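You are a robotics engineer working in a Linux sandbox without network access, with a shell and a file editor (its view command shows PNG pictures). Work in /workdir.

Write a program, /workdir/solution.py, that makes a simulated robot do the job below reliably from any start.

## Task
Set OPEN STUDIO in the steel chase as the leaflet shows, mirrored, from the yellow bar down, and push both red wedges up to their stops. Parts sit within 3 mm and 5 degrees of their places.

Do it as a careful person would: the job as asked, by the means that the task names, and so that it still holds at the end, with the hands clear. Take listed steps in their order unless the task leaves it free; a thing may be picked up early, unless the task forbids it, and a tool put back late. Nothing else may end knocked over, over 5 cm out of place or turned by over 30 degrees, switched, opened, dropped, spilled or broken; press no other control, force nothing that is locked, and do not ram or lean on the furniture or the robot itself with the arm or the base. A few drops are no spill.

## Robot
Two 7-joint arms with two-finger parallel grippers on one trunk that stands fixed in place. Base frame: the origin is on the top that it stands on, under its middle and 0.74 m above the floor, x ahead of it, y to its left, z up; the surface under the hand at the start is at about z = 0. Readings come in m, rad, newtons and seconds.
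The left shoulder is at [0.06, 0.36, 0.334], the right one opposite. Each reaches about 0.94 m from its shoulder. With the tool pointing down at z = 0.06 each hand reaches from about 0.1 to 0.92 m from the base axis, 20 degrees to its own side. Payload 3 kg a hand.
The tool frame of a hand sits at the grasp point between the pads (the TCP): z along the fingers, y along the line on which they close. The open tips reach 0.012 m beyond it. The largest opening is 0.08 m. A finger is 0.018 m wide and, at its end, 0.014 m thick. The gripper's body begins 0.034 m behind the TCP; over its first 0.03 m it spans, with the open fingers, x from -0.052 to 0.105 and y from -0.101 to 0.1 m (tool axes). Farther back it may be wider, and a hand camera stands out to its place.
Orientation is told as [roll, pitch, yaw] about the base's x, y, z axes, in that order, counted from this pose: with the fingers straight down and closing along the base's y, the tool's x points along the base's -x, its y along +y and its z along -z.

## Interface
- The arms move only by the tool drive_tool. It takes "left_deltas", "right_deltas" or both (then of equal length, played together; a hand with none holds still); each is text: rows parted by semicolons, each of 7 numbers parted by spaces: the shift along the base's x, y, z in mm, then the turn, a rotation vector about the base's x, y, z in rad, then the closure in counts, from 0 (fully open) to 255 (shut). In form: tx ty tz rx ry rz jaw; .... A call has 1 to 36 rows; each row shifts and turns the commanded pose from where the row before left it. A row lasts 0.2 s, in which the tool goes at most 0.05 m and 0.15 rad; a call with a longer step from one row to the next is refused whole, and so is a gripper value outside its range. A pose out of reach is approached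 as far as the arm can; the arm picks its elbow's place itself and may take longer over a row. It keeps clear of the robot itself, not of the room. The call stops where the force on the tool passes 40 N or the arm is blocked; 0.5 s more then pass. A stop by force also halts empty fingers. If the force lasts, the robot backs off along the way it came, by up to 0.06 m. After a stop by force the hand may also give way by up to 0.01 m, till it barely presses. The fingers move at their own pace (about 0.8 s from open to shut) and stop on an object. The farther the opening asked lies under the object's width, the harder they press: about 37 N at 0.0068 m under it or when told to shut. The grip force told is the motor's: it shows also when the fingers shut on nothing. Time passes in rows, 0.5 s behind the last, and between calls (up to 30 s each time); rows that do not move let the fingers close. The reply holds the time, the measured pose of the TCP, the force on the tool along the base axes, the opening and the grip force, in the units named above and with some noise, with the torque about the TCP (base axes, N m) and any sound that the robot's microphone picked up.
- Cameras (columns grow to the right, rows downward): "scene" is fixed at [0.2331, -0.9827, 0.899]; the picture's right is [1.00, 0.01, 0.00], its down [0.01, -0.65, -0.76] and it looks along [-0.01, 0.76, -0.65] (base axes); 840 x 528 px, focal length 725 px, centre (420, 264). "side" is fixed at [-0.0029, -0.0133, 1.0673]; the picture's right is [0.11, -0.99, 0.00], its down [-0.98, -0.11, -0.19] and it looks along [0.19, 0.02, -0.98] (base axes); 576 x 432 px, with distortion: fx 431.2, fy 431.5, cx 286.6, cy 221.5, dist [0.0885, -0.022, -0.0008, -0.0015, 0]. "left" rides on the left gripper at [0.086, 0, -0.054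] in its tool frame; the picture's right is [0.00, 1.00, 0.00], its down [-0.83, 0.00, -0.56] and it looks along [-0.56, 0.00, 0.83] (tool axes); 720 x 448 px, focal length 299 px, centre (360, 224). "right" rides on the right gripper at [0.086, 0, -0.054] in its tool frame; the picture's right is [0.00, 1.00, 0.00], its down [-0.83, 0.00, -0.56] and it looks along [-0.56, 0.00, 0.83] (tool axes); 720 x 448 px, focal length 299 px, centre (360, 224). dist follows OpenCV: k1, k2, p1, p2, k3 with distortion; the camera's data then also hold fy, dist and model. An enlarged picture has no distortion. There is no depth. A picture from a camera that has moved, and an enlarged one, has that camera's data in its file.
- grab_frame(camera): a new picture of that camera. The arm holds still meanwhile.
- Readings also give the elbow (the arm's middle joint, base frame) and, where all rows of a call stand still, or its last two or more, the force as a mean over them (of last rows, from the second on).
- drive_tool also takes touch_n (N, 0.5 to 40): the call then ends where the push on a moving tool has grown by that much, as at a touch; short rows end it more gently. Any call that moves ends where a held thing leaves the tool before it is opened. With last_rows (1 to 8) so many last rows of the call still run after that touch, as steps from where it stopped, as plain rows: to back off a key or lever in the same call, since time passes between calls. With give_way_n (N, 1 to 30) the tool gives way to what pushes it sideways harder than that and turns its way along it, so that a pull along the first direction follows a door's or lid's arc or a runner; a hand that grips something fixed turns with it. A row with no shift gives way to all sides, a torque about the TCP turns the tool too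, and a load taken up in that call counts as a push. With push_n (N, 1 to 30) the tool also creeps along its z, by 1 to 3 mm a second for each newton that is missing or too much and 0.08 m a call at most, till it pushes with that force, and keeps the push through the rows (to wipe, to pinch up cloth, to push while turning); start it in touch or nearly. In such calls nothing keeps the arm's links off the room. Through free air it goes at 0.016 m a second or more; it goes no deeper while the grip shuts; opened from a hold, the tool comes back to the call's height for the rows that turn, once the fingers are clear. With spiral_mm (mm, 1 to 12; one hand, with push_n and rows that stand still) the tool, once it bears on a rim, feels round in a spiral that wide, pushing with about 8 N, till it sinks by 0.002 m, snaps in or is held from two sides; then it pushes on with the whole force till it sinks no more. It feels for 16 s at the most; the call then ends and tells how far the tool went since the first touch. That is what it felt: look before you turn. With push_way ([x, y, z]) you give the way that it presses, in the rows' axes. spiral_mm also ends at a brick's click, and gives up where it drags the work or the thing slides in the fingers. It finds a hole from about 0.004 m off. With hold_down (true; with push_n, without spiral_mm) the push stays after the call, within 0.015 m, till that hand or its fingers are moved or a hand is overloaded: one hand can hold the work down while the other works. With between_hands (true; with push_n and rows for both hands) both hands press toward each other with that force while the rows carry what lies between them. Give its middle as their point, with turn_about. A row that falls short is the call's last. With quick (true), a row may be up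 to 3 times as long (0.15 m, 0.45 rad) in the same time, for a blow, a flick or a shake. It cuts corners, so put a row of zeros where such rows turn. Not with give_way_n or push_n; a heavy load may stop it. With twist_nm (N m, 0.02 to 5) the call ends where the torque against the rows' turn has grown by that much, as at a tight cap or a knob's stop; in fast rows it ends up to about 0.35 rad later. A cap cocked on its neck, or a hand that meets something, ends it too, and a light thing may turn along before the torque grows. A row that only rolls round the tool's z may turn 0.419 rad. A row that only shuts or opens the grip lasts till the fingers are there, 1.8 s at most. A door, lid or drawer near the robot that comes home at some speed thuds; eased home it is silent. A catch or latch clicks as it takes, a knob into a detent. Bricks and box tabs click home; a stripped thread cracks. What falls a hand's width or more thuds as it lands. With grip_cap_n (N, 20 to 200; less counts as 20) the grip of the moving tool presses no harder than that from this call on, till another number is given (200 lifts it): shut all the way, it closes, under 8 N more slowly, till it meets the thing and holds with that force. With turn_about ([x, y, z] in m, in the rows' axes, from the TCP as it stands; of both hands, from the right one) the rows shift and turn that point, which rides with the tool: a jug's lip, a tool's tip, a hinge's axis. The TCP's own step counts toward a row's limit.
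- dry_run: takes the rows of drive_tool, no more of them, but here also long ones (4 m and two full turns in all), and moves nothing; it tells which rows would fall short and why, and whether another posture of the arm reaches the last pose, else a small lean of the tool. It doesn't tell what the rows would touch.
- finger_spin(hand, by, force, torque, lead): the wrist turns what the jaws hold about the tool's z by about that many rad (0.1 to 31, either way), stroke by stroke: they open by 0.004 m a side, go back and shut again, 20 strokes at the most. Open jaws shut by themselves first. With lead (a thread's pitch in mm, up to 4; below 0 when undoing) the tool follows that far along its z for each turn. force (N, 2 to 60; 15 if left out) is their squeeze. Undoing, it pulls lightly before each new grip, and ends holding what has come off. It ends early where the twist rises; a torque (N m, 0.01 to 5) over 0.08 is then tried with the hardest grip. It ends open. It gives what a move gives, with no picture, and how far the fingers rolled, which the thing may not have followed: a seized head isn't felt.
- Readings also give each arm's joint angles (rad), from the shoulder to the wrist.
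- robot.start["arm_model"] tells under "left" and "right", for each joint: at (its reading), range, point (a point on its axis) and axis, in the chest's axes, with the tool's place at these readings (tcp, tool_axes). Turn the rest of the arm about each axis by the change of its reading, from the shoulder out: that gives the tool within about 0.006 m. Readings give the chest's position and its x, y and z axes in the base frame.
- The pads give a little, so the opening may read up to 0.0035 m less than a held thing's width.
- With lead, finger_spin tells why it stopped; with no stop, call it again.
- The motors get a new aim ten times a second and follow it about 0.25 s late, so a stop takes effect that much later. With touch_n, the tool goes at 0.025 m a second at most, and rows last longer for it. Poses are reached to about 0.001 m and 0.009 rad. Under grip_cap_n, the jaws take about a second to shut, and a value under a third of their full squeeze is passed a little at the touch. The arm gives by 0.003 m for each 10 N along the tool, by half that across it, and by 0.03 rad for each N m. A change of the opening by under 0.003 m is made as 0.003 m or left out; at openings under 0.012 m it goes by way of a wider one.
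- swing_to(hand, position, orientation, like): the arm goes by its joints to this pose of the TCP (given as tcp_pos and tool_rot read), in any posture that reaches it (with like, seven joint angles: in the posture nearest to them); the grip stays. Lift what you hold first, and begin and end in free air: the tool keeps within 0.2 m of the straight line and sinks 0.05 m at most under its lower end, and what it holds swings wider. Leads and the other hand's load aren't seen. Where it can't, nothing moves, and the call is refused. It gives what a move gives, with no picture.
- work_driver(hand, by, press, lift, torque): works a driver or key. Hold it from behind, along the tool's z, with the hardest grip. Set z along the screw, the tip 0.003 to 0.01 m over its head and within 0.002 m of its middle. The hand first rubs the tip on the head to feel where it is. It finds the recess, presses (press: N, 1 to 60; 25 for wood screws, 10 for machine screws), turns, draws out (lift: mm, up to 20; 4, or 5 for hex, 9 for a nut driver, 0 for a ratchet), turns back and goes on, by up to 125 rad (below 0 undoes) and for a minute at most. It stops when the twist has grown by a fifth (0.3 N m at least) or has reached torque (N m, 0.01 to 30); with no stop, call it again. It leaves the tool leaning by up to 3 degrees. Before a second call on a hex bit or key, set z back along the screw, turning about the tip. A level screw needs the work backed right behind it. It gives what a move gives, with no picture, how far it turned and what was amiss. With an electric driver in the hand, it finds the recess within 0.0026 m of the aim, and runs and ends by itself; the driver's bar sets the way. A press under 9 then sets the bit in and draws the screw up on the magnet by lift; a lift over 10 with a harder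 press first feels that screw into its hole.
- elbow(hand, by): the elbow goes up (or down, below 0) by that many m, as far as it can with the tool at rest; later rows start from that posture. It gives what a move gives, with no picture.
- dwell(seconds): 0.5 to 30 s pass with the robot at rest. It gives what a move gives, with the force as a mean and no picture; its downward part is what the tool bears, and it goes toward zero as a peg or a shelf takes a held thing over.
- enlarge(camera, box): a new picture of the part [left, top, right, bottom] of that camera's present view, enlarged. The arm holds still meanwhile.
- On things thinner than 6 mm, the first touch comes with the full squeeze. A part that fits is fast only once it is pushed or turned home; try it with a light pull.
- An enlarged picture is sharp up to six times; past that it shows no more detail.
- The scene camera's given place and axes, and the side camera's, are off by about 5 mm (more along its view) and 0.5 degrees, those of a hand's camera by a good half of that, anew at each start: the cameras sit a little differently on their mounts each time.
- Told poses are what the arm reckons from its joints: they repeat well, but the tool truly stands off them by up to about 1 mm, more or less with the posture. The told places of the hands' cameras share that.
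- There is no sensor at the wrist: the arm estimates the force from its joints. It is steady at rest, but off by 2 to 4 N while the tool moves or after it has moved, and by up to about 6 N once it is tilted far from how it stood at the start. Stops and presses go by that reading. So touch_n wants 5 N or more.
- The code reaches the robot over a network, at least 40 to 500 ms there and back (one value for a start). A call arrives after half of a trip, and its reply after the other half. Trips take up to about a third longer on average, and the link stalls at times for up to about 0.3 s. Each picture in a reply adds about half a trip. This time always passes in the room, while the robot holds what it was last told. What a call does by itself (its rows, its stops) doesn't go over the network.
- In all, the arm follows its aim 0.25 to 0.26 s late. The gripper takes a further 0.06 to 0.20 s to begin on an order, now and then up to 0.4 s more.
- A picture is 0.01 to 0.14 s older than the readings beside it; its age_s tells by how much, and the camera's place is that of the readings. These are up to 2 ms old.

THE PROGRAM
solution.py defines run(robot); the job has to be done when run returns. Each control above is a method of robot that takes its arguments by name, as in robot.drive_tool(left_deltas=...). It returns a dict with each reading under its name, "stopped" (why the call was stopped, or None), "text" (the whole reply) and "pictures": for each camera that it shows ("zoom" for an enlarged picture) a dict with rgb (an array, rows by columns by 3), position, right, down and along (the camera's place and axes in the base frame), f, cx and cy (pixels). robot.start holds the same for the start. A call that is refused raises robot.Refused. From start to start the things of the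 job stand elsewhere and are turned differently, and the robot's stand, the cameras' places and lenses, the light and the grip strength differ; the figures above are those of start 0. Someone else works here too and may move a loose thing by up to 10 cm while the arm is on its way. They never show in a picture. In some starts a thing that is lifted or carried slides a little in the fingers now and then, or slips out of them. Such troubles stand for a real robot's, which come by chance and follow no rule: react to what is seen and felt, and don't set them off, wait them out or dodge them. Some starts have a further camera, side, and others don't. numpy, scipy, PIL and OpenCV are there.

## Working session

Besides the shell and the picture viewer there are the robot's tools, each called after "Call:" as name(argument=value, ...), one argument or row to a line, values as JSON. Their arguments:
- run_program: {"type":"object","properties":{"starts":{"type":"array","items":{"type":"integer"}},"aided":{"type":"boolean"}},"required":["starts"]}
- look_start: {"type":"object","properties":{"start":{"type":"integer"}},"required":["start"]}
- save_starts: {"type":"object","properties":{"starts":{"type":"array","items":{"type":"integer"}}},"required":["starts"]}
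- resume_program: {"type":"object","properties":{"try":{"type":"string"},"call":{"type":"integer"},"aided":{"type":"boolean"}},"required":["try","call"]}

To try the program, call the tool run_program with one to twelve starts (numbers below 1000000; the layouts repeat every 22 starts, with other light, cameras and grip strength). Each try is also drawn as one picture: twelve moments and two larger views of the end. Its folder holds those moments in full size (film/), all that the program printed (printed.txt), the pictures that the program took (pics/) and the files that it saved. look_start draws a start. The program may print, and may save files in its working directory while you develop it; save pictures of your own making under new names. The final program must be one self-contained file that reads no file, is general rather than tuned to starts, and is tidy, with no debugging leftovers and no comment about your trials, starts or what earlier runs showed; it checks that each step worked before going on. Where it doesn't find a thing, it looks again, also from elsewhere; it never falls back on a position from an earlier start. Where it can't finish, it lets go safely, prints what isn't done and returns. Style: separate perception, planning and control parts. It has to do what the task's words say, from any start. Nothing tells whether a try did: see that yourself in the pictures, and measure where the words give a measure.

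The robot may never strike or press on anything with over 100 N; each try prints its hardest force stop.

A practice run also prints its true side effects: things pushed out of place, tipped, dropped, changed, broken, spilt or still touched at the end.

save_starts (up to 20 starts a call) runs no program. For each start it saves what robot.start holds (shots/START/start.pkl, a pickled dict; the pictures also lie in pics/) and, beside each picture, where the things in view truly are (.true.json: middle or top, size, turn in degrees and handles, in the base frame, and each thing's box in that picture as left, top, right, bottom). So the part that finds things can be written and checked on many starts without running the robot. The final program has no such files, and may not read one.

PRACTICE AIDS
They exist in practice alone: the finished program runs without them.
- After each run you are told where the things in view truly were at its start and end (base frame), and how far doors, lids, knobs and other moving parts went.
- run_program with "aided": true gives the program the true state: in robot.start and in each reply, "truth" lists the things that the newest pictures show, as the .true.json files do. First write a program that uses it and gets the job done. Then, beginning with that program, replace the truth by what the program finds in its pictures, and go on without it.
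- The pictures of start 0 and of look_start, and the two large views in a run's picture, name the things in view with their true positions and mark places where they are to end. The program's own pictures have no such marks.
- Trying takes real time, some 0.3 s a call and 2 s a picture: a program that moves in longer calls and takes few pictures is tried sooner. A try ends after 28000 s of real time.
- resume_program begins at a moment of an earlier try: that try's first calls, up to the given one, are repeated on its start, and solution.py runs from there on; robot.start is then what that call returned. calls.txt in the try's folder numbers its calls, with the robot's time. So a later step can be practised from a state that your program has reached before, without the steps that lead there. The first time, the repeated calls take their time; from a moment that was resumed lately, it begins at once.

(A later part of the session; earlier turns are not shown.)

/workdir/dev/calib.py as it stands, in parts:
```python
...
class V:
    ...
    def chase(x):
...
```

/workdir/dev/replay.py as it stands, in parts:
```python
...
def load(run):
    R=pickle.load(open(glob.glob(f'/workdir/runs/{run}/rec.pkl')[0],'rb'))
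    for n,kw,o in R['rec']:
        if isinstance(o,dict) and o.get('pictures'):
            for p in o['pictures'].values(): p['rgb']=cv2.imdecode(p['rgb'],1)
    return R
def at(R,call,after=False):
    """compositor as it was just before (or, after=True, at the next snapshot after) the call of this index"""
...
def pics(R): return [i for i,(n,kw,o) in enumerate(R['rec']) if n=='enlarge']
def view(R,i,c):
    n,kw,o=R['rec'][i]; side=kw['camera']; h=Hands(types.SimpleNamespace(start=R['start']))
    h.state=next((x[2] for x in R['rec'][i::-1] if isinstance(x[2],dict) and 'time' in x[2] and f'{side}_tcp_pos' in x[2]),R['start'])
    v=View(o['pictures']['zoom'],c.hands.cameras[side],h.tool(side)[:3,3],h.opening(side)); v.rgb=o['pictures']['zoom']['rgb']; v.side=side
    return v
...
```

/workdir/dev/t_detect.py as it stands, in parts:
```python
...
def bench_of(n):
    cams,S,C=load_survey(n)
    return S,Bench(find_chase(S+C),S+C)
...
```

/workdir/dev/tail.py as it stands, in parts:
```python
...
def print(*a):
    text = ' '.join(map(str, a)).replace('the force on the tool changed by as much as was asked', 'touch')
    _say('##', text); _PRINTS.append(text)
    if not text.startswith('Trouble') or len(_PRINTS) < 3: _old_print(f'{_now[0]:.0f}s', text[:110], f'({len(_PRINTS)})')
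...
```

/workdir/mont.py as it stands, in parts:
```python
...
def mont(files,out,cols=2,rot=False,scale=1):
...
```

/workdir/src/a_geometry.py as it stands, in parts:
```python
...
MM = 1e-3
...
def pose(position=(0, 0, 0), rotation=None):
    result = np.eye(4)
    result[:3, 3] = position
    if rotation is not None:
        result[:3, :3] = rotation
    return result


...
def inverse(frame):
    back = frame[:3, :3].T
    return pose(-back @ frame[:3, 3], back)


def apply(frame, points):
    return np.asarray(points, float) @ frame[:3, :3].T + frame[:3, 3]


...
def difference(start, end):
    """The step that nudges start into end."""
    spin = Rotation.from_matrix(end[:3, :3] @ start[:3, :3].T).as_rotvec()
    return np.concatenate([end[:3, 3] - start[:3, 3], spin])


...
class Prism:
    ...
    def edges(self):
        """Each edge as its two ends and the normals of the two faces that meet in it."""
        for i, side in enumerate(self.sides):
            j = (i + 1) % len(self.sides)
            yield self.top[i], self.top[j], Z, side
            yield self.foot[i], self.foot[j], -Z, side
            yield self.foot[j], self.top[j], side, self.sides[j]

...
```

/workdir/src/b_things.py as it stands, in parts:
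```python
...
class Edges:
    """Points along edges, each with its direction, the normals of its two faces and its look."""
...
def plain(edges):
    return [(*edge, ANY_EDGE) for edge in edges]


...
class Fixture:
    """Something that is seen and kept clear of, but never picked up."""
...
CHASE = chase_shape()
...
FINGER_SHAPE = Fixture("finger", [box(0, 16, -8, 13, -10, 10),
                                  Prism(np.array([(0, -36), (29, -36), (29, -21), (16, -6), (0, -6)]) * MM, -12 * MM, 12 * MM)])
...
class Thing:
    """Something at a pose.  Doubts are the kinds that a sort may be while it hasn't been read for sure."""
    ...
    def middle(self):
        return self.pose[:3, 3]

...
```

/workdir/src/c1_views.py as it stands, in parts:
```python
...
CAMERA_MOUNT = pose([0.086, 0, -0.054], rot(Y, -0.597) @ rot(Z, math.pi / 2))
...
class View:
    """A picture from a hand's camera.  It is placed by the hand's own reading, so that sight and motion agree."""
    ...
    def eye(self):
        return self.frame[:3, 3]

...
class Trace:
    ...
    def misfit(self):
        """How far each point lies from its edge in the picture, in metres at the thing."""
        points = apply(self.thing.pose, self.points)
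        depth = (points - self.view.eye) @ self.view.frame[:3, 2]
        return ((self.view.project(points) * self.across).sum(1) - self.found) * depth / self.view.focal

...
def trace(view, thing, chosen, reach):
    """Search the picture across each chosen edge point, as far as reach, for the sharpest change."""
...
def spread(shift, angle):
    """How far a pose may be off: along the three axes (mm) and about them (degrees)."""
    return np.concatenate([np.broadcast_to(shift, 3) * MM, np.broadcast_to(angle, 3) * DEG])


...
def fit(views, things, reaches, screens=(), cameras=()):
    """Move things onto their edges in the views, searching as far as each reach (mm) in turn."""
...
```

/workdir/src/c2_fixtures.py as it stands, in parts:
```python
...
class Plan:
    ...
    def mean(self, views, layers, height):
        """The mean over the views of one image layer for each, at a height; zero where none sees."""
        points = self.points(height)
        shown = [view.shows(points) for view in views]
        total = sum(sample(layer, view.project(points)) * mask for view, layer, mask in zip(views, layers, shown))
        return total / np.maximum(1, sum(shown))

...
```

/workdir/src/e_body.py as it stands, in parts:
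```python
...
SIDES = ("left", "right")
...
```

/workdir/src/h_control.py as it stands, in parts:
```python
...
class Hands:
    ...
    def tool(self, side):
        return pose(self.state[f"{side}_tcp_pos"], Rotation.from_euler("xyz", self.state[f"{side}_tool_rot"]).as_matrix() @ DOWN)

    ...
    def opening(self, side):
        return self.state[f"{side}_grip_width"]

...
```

View /workdir/pics/a.png

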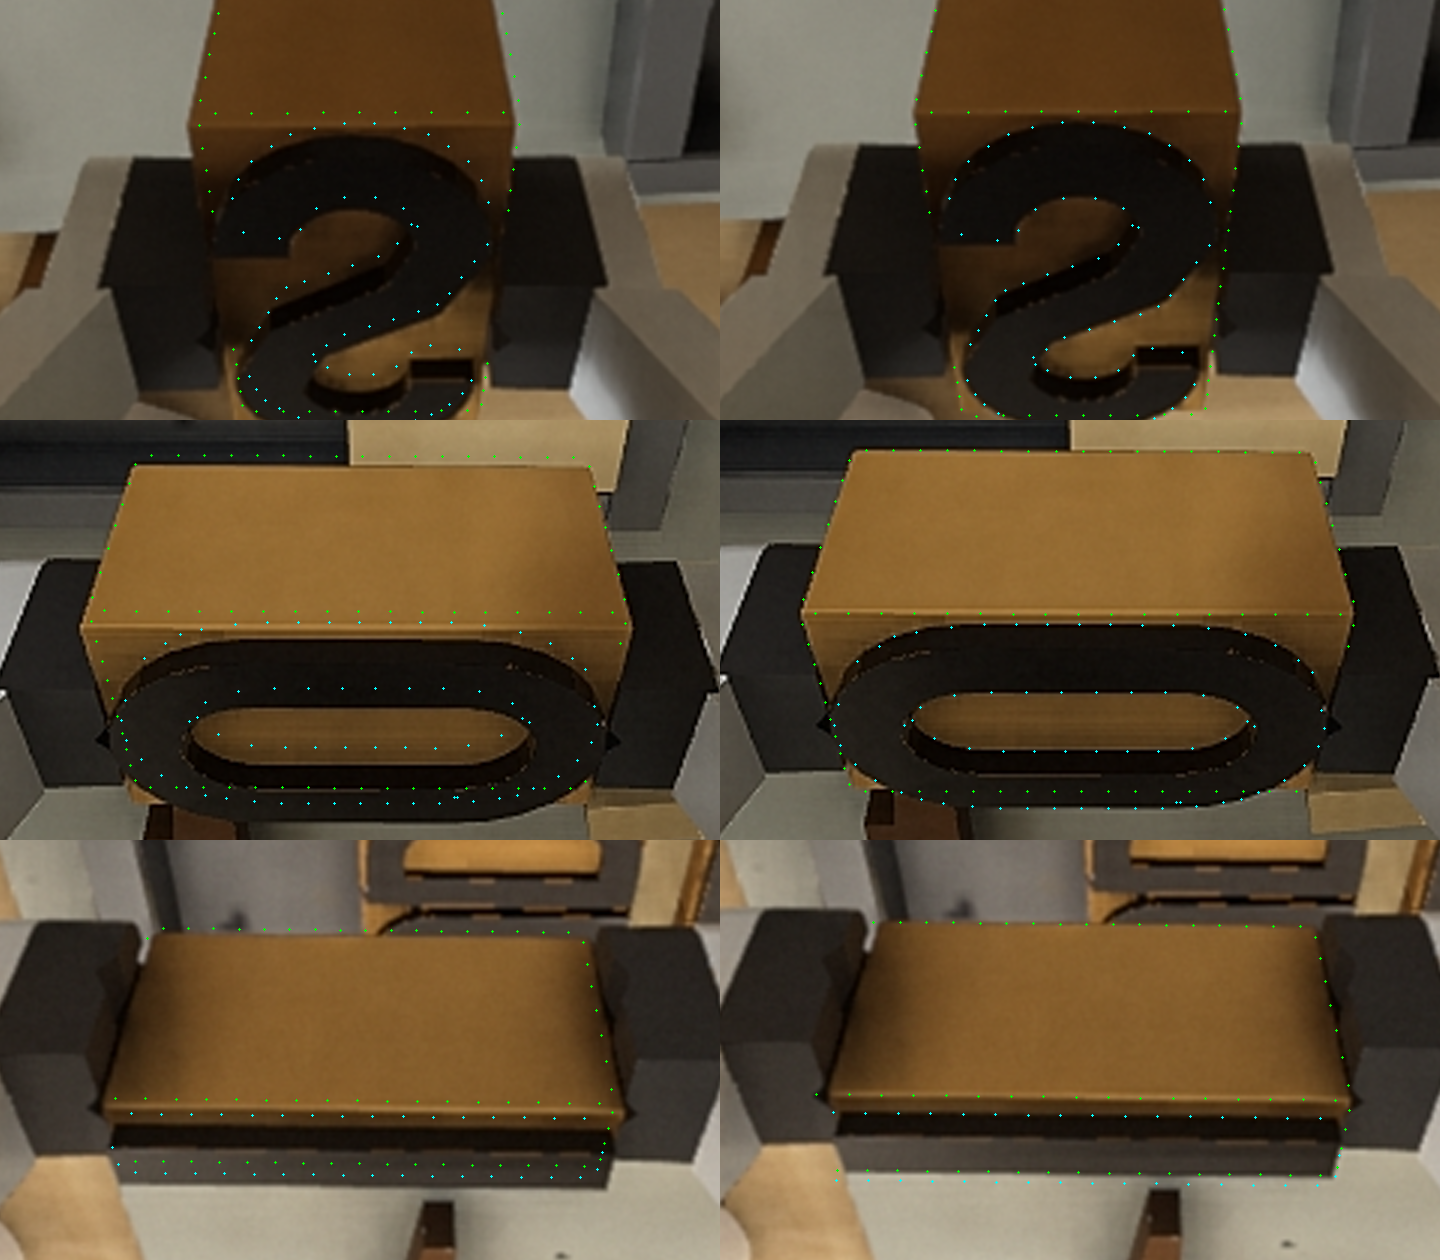

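```bash
cd /workdir; cat > /tmp/f.py <<'E'
import sys; sys.path.insert(0,'/workdir/dev')
from replay import *
R=load('016_start22'); ims=[]
for i,(x0,y0) in ((pics(R)[12],(170,270)),(pics(R)[12],(380,270)),(45,(275,270))):
    i=max(p for p in pics(R) if p<=i+1); c=at(R,i); v=view(R,i,c); print(i,c.hands.opening(v.side),v.side,v.focal,v.centre)
    ims.append(cv2.resize(v.rgb[y0:y0+170,x0:x0+170,::-1],None,fx=3,fy=3,interpolation=cv2.INTER_CUBIC))
for n in (1,5,9):
    im=cv2.imread(f'/workdir/shots/{n}/pics/000_left.png'); ims.append(cv2.resize(im[270:440,170:340],None,fx=3,fy=3,interpolation=cv2.INTER_CUBIC))
ims=[np.uint8(255*(im/255.)**0.6) for im in ims]
mont(ims,'/workdir/pics/a.png',3)
E
python3 /tmp/f.py; cat shots/1/pics/000_left.json | head -c 900
```

```text
24 0.08 left 498.2 [359.5 223.5]
24 0.08 left 498.2 [359.5 223.5]
45 0.0 left 298.9 [359.5 223.5]
{"position": [0.387, 0.3687, 0.3678], "right": [-0.0019, 1.0, -0.0004], "down": [0.8281, 0.0018, 0.5606], "along": [0.5606, 0.0007, -0.8281], "f": 298.9, "cx": 360.0, "cy": 224.0, "age_s": 0.04}
```

View /workdir/pics/a.png

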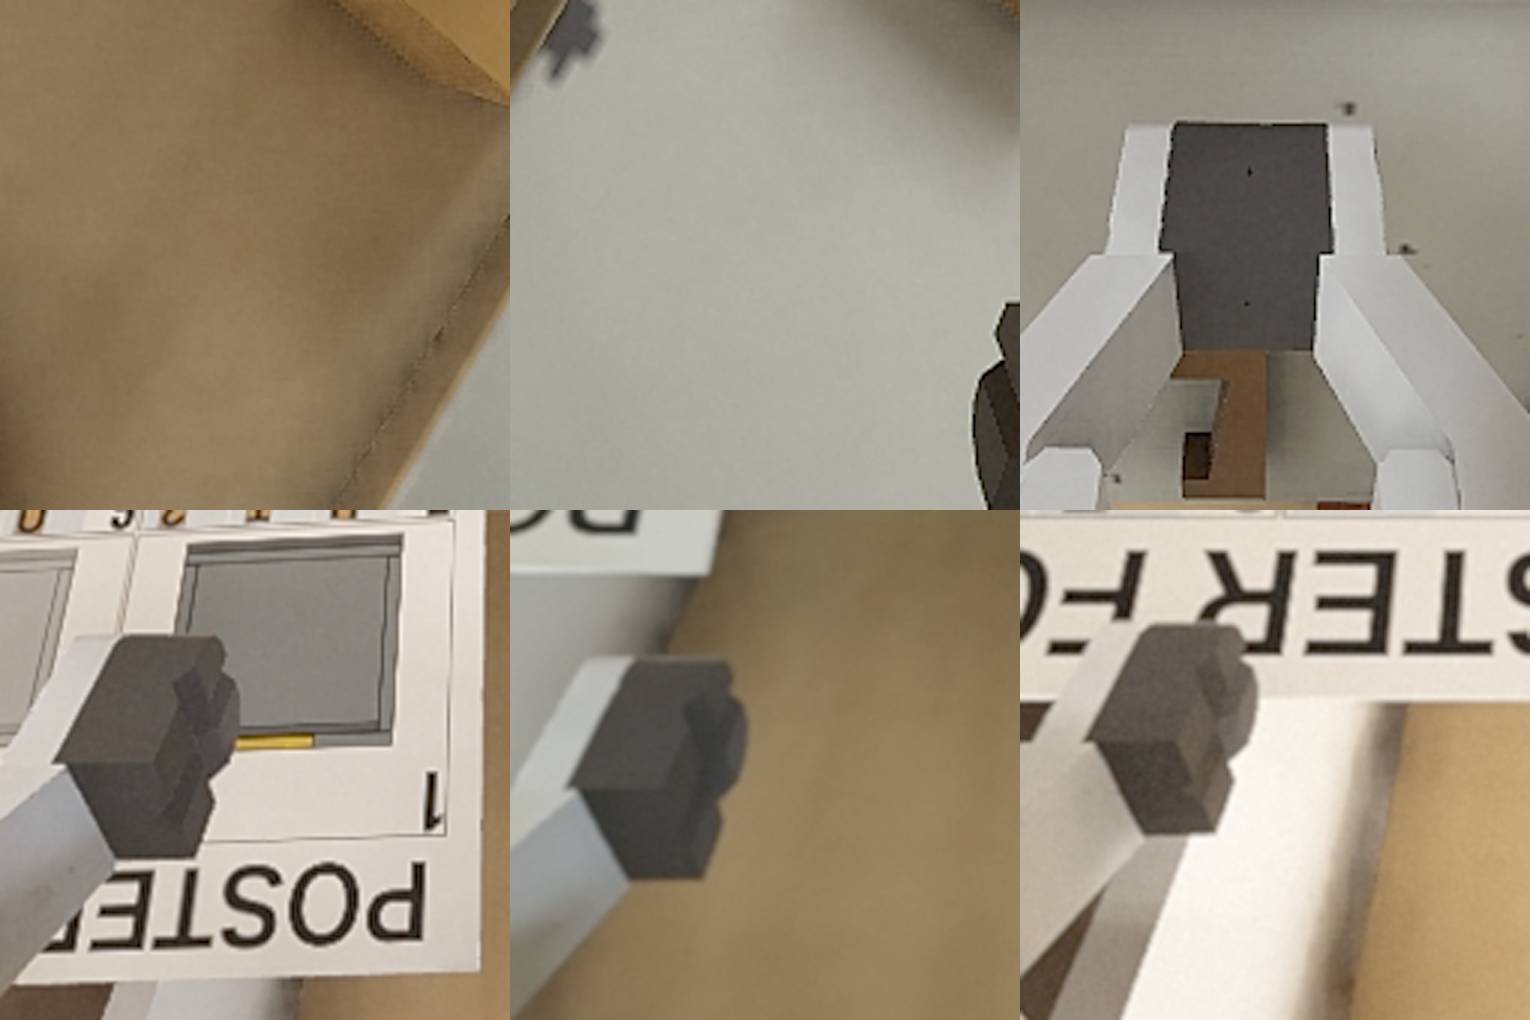

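```bash
cd /workdir; cat > dev/t_pad.py <<'E'
import sys; sys.path.insert(0,'/workdir/dev')
from t_detect import *
def pad(a=8.75,t=12,r=-6.6,b=8.3,c=7.3):
    # in finger frame of FINGER_SHAPE: axes (tool y outward, tool z, tool x)
    P=lambda x,y,z: np.array([y,z,x])*MM
    return [(P(a,2.5,t),P(a,7,t)),(P(-a,1,r),P(-a,6.5,r)),(P(a,b,r+2),P(a,b,t-2)),(P(a-1,c,r),P(1-a,c,r))]
def measure(v,opening,reach=3):
    out=[]
    for sgn in (1,-1):
        row=[]
        for s,e in pad():
            f=lambda p: np.array([p[2],sgn*(p[0]+opening/2),p[1]])
            k=Fixture('p',[],[(f(s),f(e),Z,Z)]); k.edges=Edges(plain([(f(s),f(e),Z,Z)]),0.5*MM)
            tr=trace(v,Thing(k,v.tool),np.arange(len(k.edges.points)),reach*MM)
            m=-tr.misfit()[:,None]*tr.across/MM
            row.append(np.median(m,0))
        out.append(row)
    return np.array(out)
def one(n):
    S,b=bench_of(n); st=pickle.load(open(f'/workdir/shots/{n}/start.pkl','rb')); res=[]
    for side in SIDES:
        p=st['pictures'][side]; cam=next(v.camera for v in S if v.hand==side)
        if 'dist' in p and np.any(p['dist']): print('dist',n,side,p['dist']); continue
        v=View(p,cam,np.array(st[side+'_tcp_pos']),st[side+'_grip_width'])
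        m=measure(v,st[side+'_grip_width'],2.5)
        F=inverse(cam.error)@inverse(CAMERA_MOUNT); 
        res.append((m,(apply(F,[0,0,0])-apply(inverse(CAMERA_MOUNT),[0,0,0]))*1000))
    return res
if __name__=='__main__':
    import multiprocessing as mp
    with mp.Pool(2) as p: R=sum(p.map(one,range(22)),[])
    pickle.dump(R,open('/tmp/pad.pkl','wb'))
    M=np.array([r[0] for r in R]); D=np.array([r[1] for r in R])
    print('median',np.median(M,0).round(2).tolist()); print('mad',(1.48*np.median(abs(M-np.median(M,0)),0)).round(2).tolist())
    print('calibration shift of tcp in camera axes: mean',D.mean(0),'sd',D.std(0),len(D))
E
OMP_NUM_THREADS=1 python3 dev/t_pad.py
```

```text
median [[[-0.0, 2.54], [0.0, -0.22], [1.02, -0.53], [0.76, 0.42]], [[-0.0, 1.23], [-0.0, -0.15], [-1.01, -0.52], [-0.79, 0.41]]]
mad [[[0.01, 0.39], [0.0, 0.32], [0.4, 0.23], [0.29, 0.16]], [[0.01, 2.0], [0.0, 0.39], [0.22, 0.1], [0.25, 0.12]]]
calibration shift of tcp in camera axes: mean [-0.03 -0.25  1.1 ] sd [1.77 1.4  3.84] 44
```

```bash
cd /workdir; cat > /tmp/f.py <<'E'
import sys; sys.path.insert(0,'/workdir/dev')
from replay import *
from t_pad import measure
for run in ('016_start22','016_start24','016_start25','016_start27'):
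    R=load(run); acc={s:[] for s in SIDES}; zs={s:[] for s in SIDES}
    for i in pics(R)[12:70]:
        c=at(R,i); v=view(R,i,c)
        if v.focal>320: continue
        if c.hands.opening(v.side)>0.075: acc[v.side].append(measure(v,c.hands.opening(v.side),2.5))
        if c.hands.opening(v.side)<0.002:
            ch=Thing(CHASE,c.bench.chase.pose); fit([v],{ch:spread(4,(0.1,0.1,3))},(3,2,1,0.7),c.bench.parts); zs[v.side].append(ch.middle*1000)
    for s in SIDES:
        if acc[s]: m=np.median(acc[s],0); print(run,s,len(acc[s]),'e1',m[:,0,1].round(1),'e2',m[:,1,1].round(2),'e3',m[:,2,0].round(2),'e4',m[:,3,0].round(2),'chase',np.mean(zs[s],0) if zs[s] else '', 'err',difference(np.eye(4),c.hands.cameras[s].error)*1000,'slab',c.bench.slab.middle[2]*1000)
E
OMP_NUM_THREADS=1 python3 /tmp/f.py; python3 dev/calls.py 016_start22 50:62
```

```text
016_start22 left 5 e1 [2.9 2.8] e2 [0.66 0.89] e3 [ 1.32 -0.68] e4 [ 1.8  -1.31] chase [295.39  59.78  17.24] err [ 2.54  1.29 -2.35  3.3   3.3  -6.88] slab 11.849440067007798
016_start22 right 7 e1 [1.8 2.7] e2 [-0.05 -0.14] e3 [ 0.82 -1.53] e4 [ 0.67 -1.45] chase [296.11  59.92  16.72] err [ 0.63  3.72  1.25 -1.04  6.23 -0.99] slab 11.849440067007798
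016_start24 left 3 e1 [2.7 2.5] e2 [-0.05 -0.14] e3 [ 0.96 -1.35] e4 [ 0.85 -1.13] chase  err [ 1.39  0.39 -2.45 -9.06  3.62  3.03] slab 11.324984150882573
016_start24 right 8 e1 [2.2 2.5] e2 [-0.66 -0.73] e3 [ 0.88 -1.05] e4 [ 0.32 -0.5 ] chase [295.74 159.74  15.77] err [ 0.07 -3.9  -2.14  2.64  0.26  3.21] slab 11.324984150882573
016_start25 left 13 e1 [2.3 2.4] e2 [-0.76 -0.73] e3 [ 0.95 -0.9 ] e4 [ 0.38 -0.32] chase [ 294.82 -140.24   15.44] err [ 3.73  1.49  3.25 -4.06 -4.25 -8.04] slab 10.869812309960261
016_start25 right 2 e1 [2.  2.3] e2 [-0.86 -0.54] e3 [ 1.72 -0.9 ] e4 [ 0.96 -0.39] chase [ 294.69 -140.72   15.79] err [-0.28 -0.64  0.16 -3.16 -5.1  -0.25] slab 10.869812309960261
016_start27 left 3 e1 [2.8 1.5] e2 [0.11 0.35] e3 [ 1.14 -0.31] e4 [ 1.36 -0.62] chase [295.13  10.02  15.56] err [ 1.    3.06  0.65  2.16 -0.54 -4.41] slab 10.864547706265972
016_start27 right 10 e1 [1.9 2.2] e2 [-0.85 -0.6 ] e3 [ 1.56 -1.22] e4 [ 0.78 -0.65] chase [295.05   9.2   15.8 ] err [ 2.54 -0.89  1.94  2.49 -6.62 -9.53] slab 10.864547706265972
50 drive_tool l n1 d[-3.5  0.3  0.1] r[-0.2  0.   0.2] j255  -> [304.4  -7.1  30.7] F[-1.9  0.8  1.7] w0.0 
51 drive_tool l n5 d[ 0.2 -0.4 64.9] r[0. 0. 0.] j255  -> [304.6  -6.7  96.2] F[-1.5  1.  -0.5] w0.0 
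52 pic left
53 swing_to l [437.8 164.   93.6] [ -0.    0.  -85.6] like [0.27, 0.16, 0.19, 2.64, -0.09, 0.35, -0.95] -> [438.1 164.3  93. ] F[-1.4 -0.6  0.8] w0.0 
54 drive_tool l n1 d[0. 0. 0.] r[0. 0. 0.] j0  -> [437.9 164.1  93.5] F[-2.5 -0.8 -1.5] w80.0 
55 pic left
56 drive_tool l n1 d[0. 0. 0.] r[0. 0. 0.] j77  -> [437.9 164.1  93.4] F[-2.4 -0.8 -1.7] w56.0 
57 drive_tool l n2 d[ -0.1  -2.6 -30.1] r[-0.   0.  -0.7] j77  -> [437.5 161.1  62.9] F[-2.3  0.  -0.7] w56.0 
58 drive_tool l n11 d[  0.   0. -35.] r[0. 0. 0.] j77 T -> [437.3 161.   28.5] F[-1.8  0.5  0. ] w56.0 
59 drive_tool l n1 d[0. 0. 0.] r[0. 0. 0.] j255  -> [437.3 161.   28.6] F[-2.2  0.2  0.1] w49.3 
60 drive_tool l n6 d[-0.4 -0.4 65. ] r[ 0.1 -0.2  0.1] j255  -> [437.4 161.   92.6] F[-1.3  0.4 -0.5] w49.3 
61 swing_to l [325.3  22.   98.5] [ -0.   -0.  -90.1] like [0.72, 0.15, 0.17, 2.63, -0.07, 0.37, -0.62] -> [324.7  21.5  98.5] F[-1.7  0.5  0.9] w49.3 
62 pic left
```

```bash
cd /workdir; cat > /tmp/f.py <<'E'
import sys; sys.path.insert(0,'/workdir/dev')
from replay import *
from t_pad import measure
for run in ('016_start22','016_start24','016_start25','016_start27','015_start13','015_start5'):
    R=load(run); acc={}
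    for i in pics(R)[12:110]:
        c=at(R,i); v=view(R,i,c); w=c.hands.opening(v.side)
        if v.focal>320: continue
        key='open' if w>0.075 else 'shut' if w<0.002 else 'mid' if 0.053<w<0.057 else None
        if key: acc.setdefault((v.side,key),[]).append(measure(v,w,2.5))
    for s in SIDES:
        line=''
        for key in ('shut','mid','open'):
            if (s,key) in acc:
                m=np.median(acc[s,key],0); h=(m[...,0]**2+m[...,1]**2)/m[...,0]
                line+=f' | {key} e2 {m[:,1,1].mean():.2f} e3 {(h[0,2]-h[1,2])/2:.2f} e4 {(h[0,3]-h[1,3])/2:.2f}'
        print(run,s[0],line)
E
OMP_NUM_THREADS=1 python3 /tmp/f.py
```

```text
016_start22 l  | shut e2 0.80 e3 -0.01 e4 -0.21 | mid e2 0.74 e3 1.23 e4 1.68 | open e2 0.78 e3 1.26 e4 1.98
016_start22 r  | shut e2 -0.10 e3 -0.01 e4 -0.33 | open e2 -0.10 e3 1.53 e4 1.38
016_start24 l  | mid e2 -0.10 e3 1.30 e4 1.07 | open e2 -0.10 e3 1.45 e4 1.29
016_start24 r  | shut e2 -0.69 e3 -0.05 e4 -0.50 | mid e2 -0.68 e3 1.07 e4 0.49 | open e2 -0.67 e3 1.20 e4 0.54
016_start25 l  | shut e2 -0.79 e3 -0.06 e4 -0.48 | mid e2 -0.85 e3 1.12 e4 0.50 | open e2 -0.75 e3 1.20 e4 0.47
016_start25 r  | shut e2 -0.42 e3 0.07 e4 -0.36 | mid e2 -0.65 e3 1.44 e4 0.80 | open e2 -0.70 e3 1.66 e4 0.89
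016_start27 l  | shut e2 0.24 e3 -0.11 e4 -0.39 | mid e2 0.20 e3 0.99 e4 1.12 | open e2 0.22 e3 0.93 e4 1.28
016_start27 r  | shut e2 -0.67 e3 0.05 e4 -0.40 | mid e2 -0.73 e3 1.61 e4 0.89 | open e2 -0.73 e3 1.76 e4 0.95
015_start13 l  | shut e2 -0.16 e3 -0.14 e4 -0.45 | mid e2 -0.28 e3 1.03 e4 0.86 | open e2 -0.28 e3 1.03 e4 0.89
015_start13 r  | shut e2 -1.40 e3 0.14 e4 -0.45 | mid e2 -1.44 e3 1.79 e4 0.43 | open e2 -1.49 e3 2.01 e4 0.31
015_start5 l  | shut e2 -0.32 e3 -0.20 e4 -0.52 | mid e2 -0.37 e3 0.75 e4 0.53 | open e2 -0.40 e3 0.61 e4 0.45
015_start5 r  | shut e2 -0.62 e3 0.04 e4 -0.39 | mid e2 -0.63 e3 1.37 e4 0.81 | open e2 -0.63 e3 1.49 e4 0.83
```

```bash
cd /workdir; cat > /tmp/f.py <<'E'
import sys; sys.path.insert(0,'/workdir/dev')
from replay import *
from t_pad import pad
V=[]
for run in ('016_start22','016_start24','016_start25','016_start27','015_start13','015_start5'):
    R=load(run); acc={}
    for i in pics(R)[12:110]:
        c=at(R,i); v=view(R,i,c); w=c.hands.opening(v.side)
        if v.focal>320: continue
        key='open' if w>0.075 else 'mid' if 0.053<w<0.057 else 'thin' if 0.012<w<0.04 and not c.load else None
        if key and len(acc.setdefault((v.side,key),[]))<3: acc[v.side,key].append((v,w))
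    for s in SIDES:
        if (s,'open') in acc and (s,'mid') in acc: V.append([x for k in acc if k[0]==s for x in acc[k]])
def segs(p,w):
    out=[]
    for sgn in (1,-1):
        for s,e in pad(r=p[0],b=p[1],c=p[2])[1:]:
            f=lambda q: np.array([q[2],sgn*(q[0]+w/2),q[1]])
            out.append((f(s),f(e),Z,Z))
    return out
p=np.array([-6.6,9.3,8.0]); T=np.zeros((len(V),3))
def mk(p,t,w):
    k=Fixture('p',[]); k.edges=Edges(plain(segs(p,w)),0.5*MM); return k
for reach in (2,1,0.7):
    tr=[[ (trace(v,Thing(mk(p,t,w),v.tool@pose(t*MM)),np.arange(len(mk(p,t,w).edges.points)),reach*MM),v,w) for v,w in g] for g,t in zip(V,T)]
    def res(x):
        q=np.array([p[0],*x[:2]]); out=[]
        for g,t in zip(tr,x[2:].reshape(-1,3)):
            for a,v,w in g:
                out.append(replace(a,thing=Thing(a.thing.kind,v.tool@pose(t*MM)),points=mk(q,t,w).edges.points).misfit()/MM*a.strength)
        return np.concatenate(out)
    x=least_squares(res,np.r_[p[1:],T.ravel()],loss='soft_l1',f_scale=0.15,max_nfev=6).x; p[1:]=x[:2]; T=x[2:].reshape(-1,3)
    print(p,np.median(abs(res(x))))
print(T.round(2).T,T.mean(0))
E
OMP_NUM_THREADS=1 python3 /tmp/f.py
```

```text
[-6.6   9.34  8.27] 0.06449431965516952
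[-6.6   9.18  8.17] 0.05567100682953918
[-6.6   9.15  8.14] 0.053634541988435744
[[ 0.7   0.96  0.59  0.57  1.26  0.22  1.48  0.4   1.75 -0.23  0.98]
 [ 0.38 -0.21 -0.13  0.02  0.48  0.53  0.12 -0.07  0.04  0.54  0.09]
 [-1.14 -0.41  0.37  0.42  0.   -0.38 -0.08 -0.02  0.49  0.45  0.05]] [ 0.79  0.16 -0.02]
```

```bash
cd /workdir && ls && wc -l src/*.py
```

```text
build.py
dev
mont.py
pics
runs
shots
solution.py
src
start0
stats.py
   153 src/a_geometry.py
   246 src/b_things.py
   204 src/c1_views.py
   103 src/c2_fixtures.py
   315 src/c3_parts.py
   122 src/c4_bench.py
    62 src/d_kinematics.py
   187 src/e_body.py
   135 src/f_grasps.py
   238 src/g_moves.py
   118 src/h_control.py
   449 src/i_job.py
  2332 total
```

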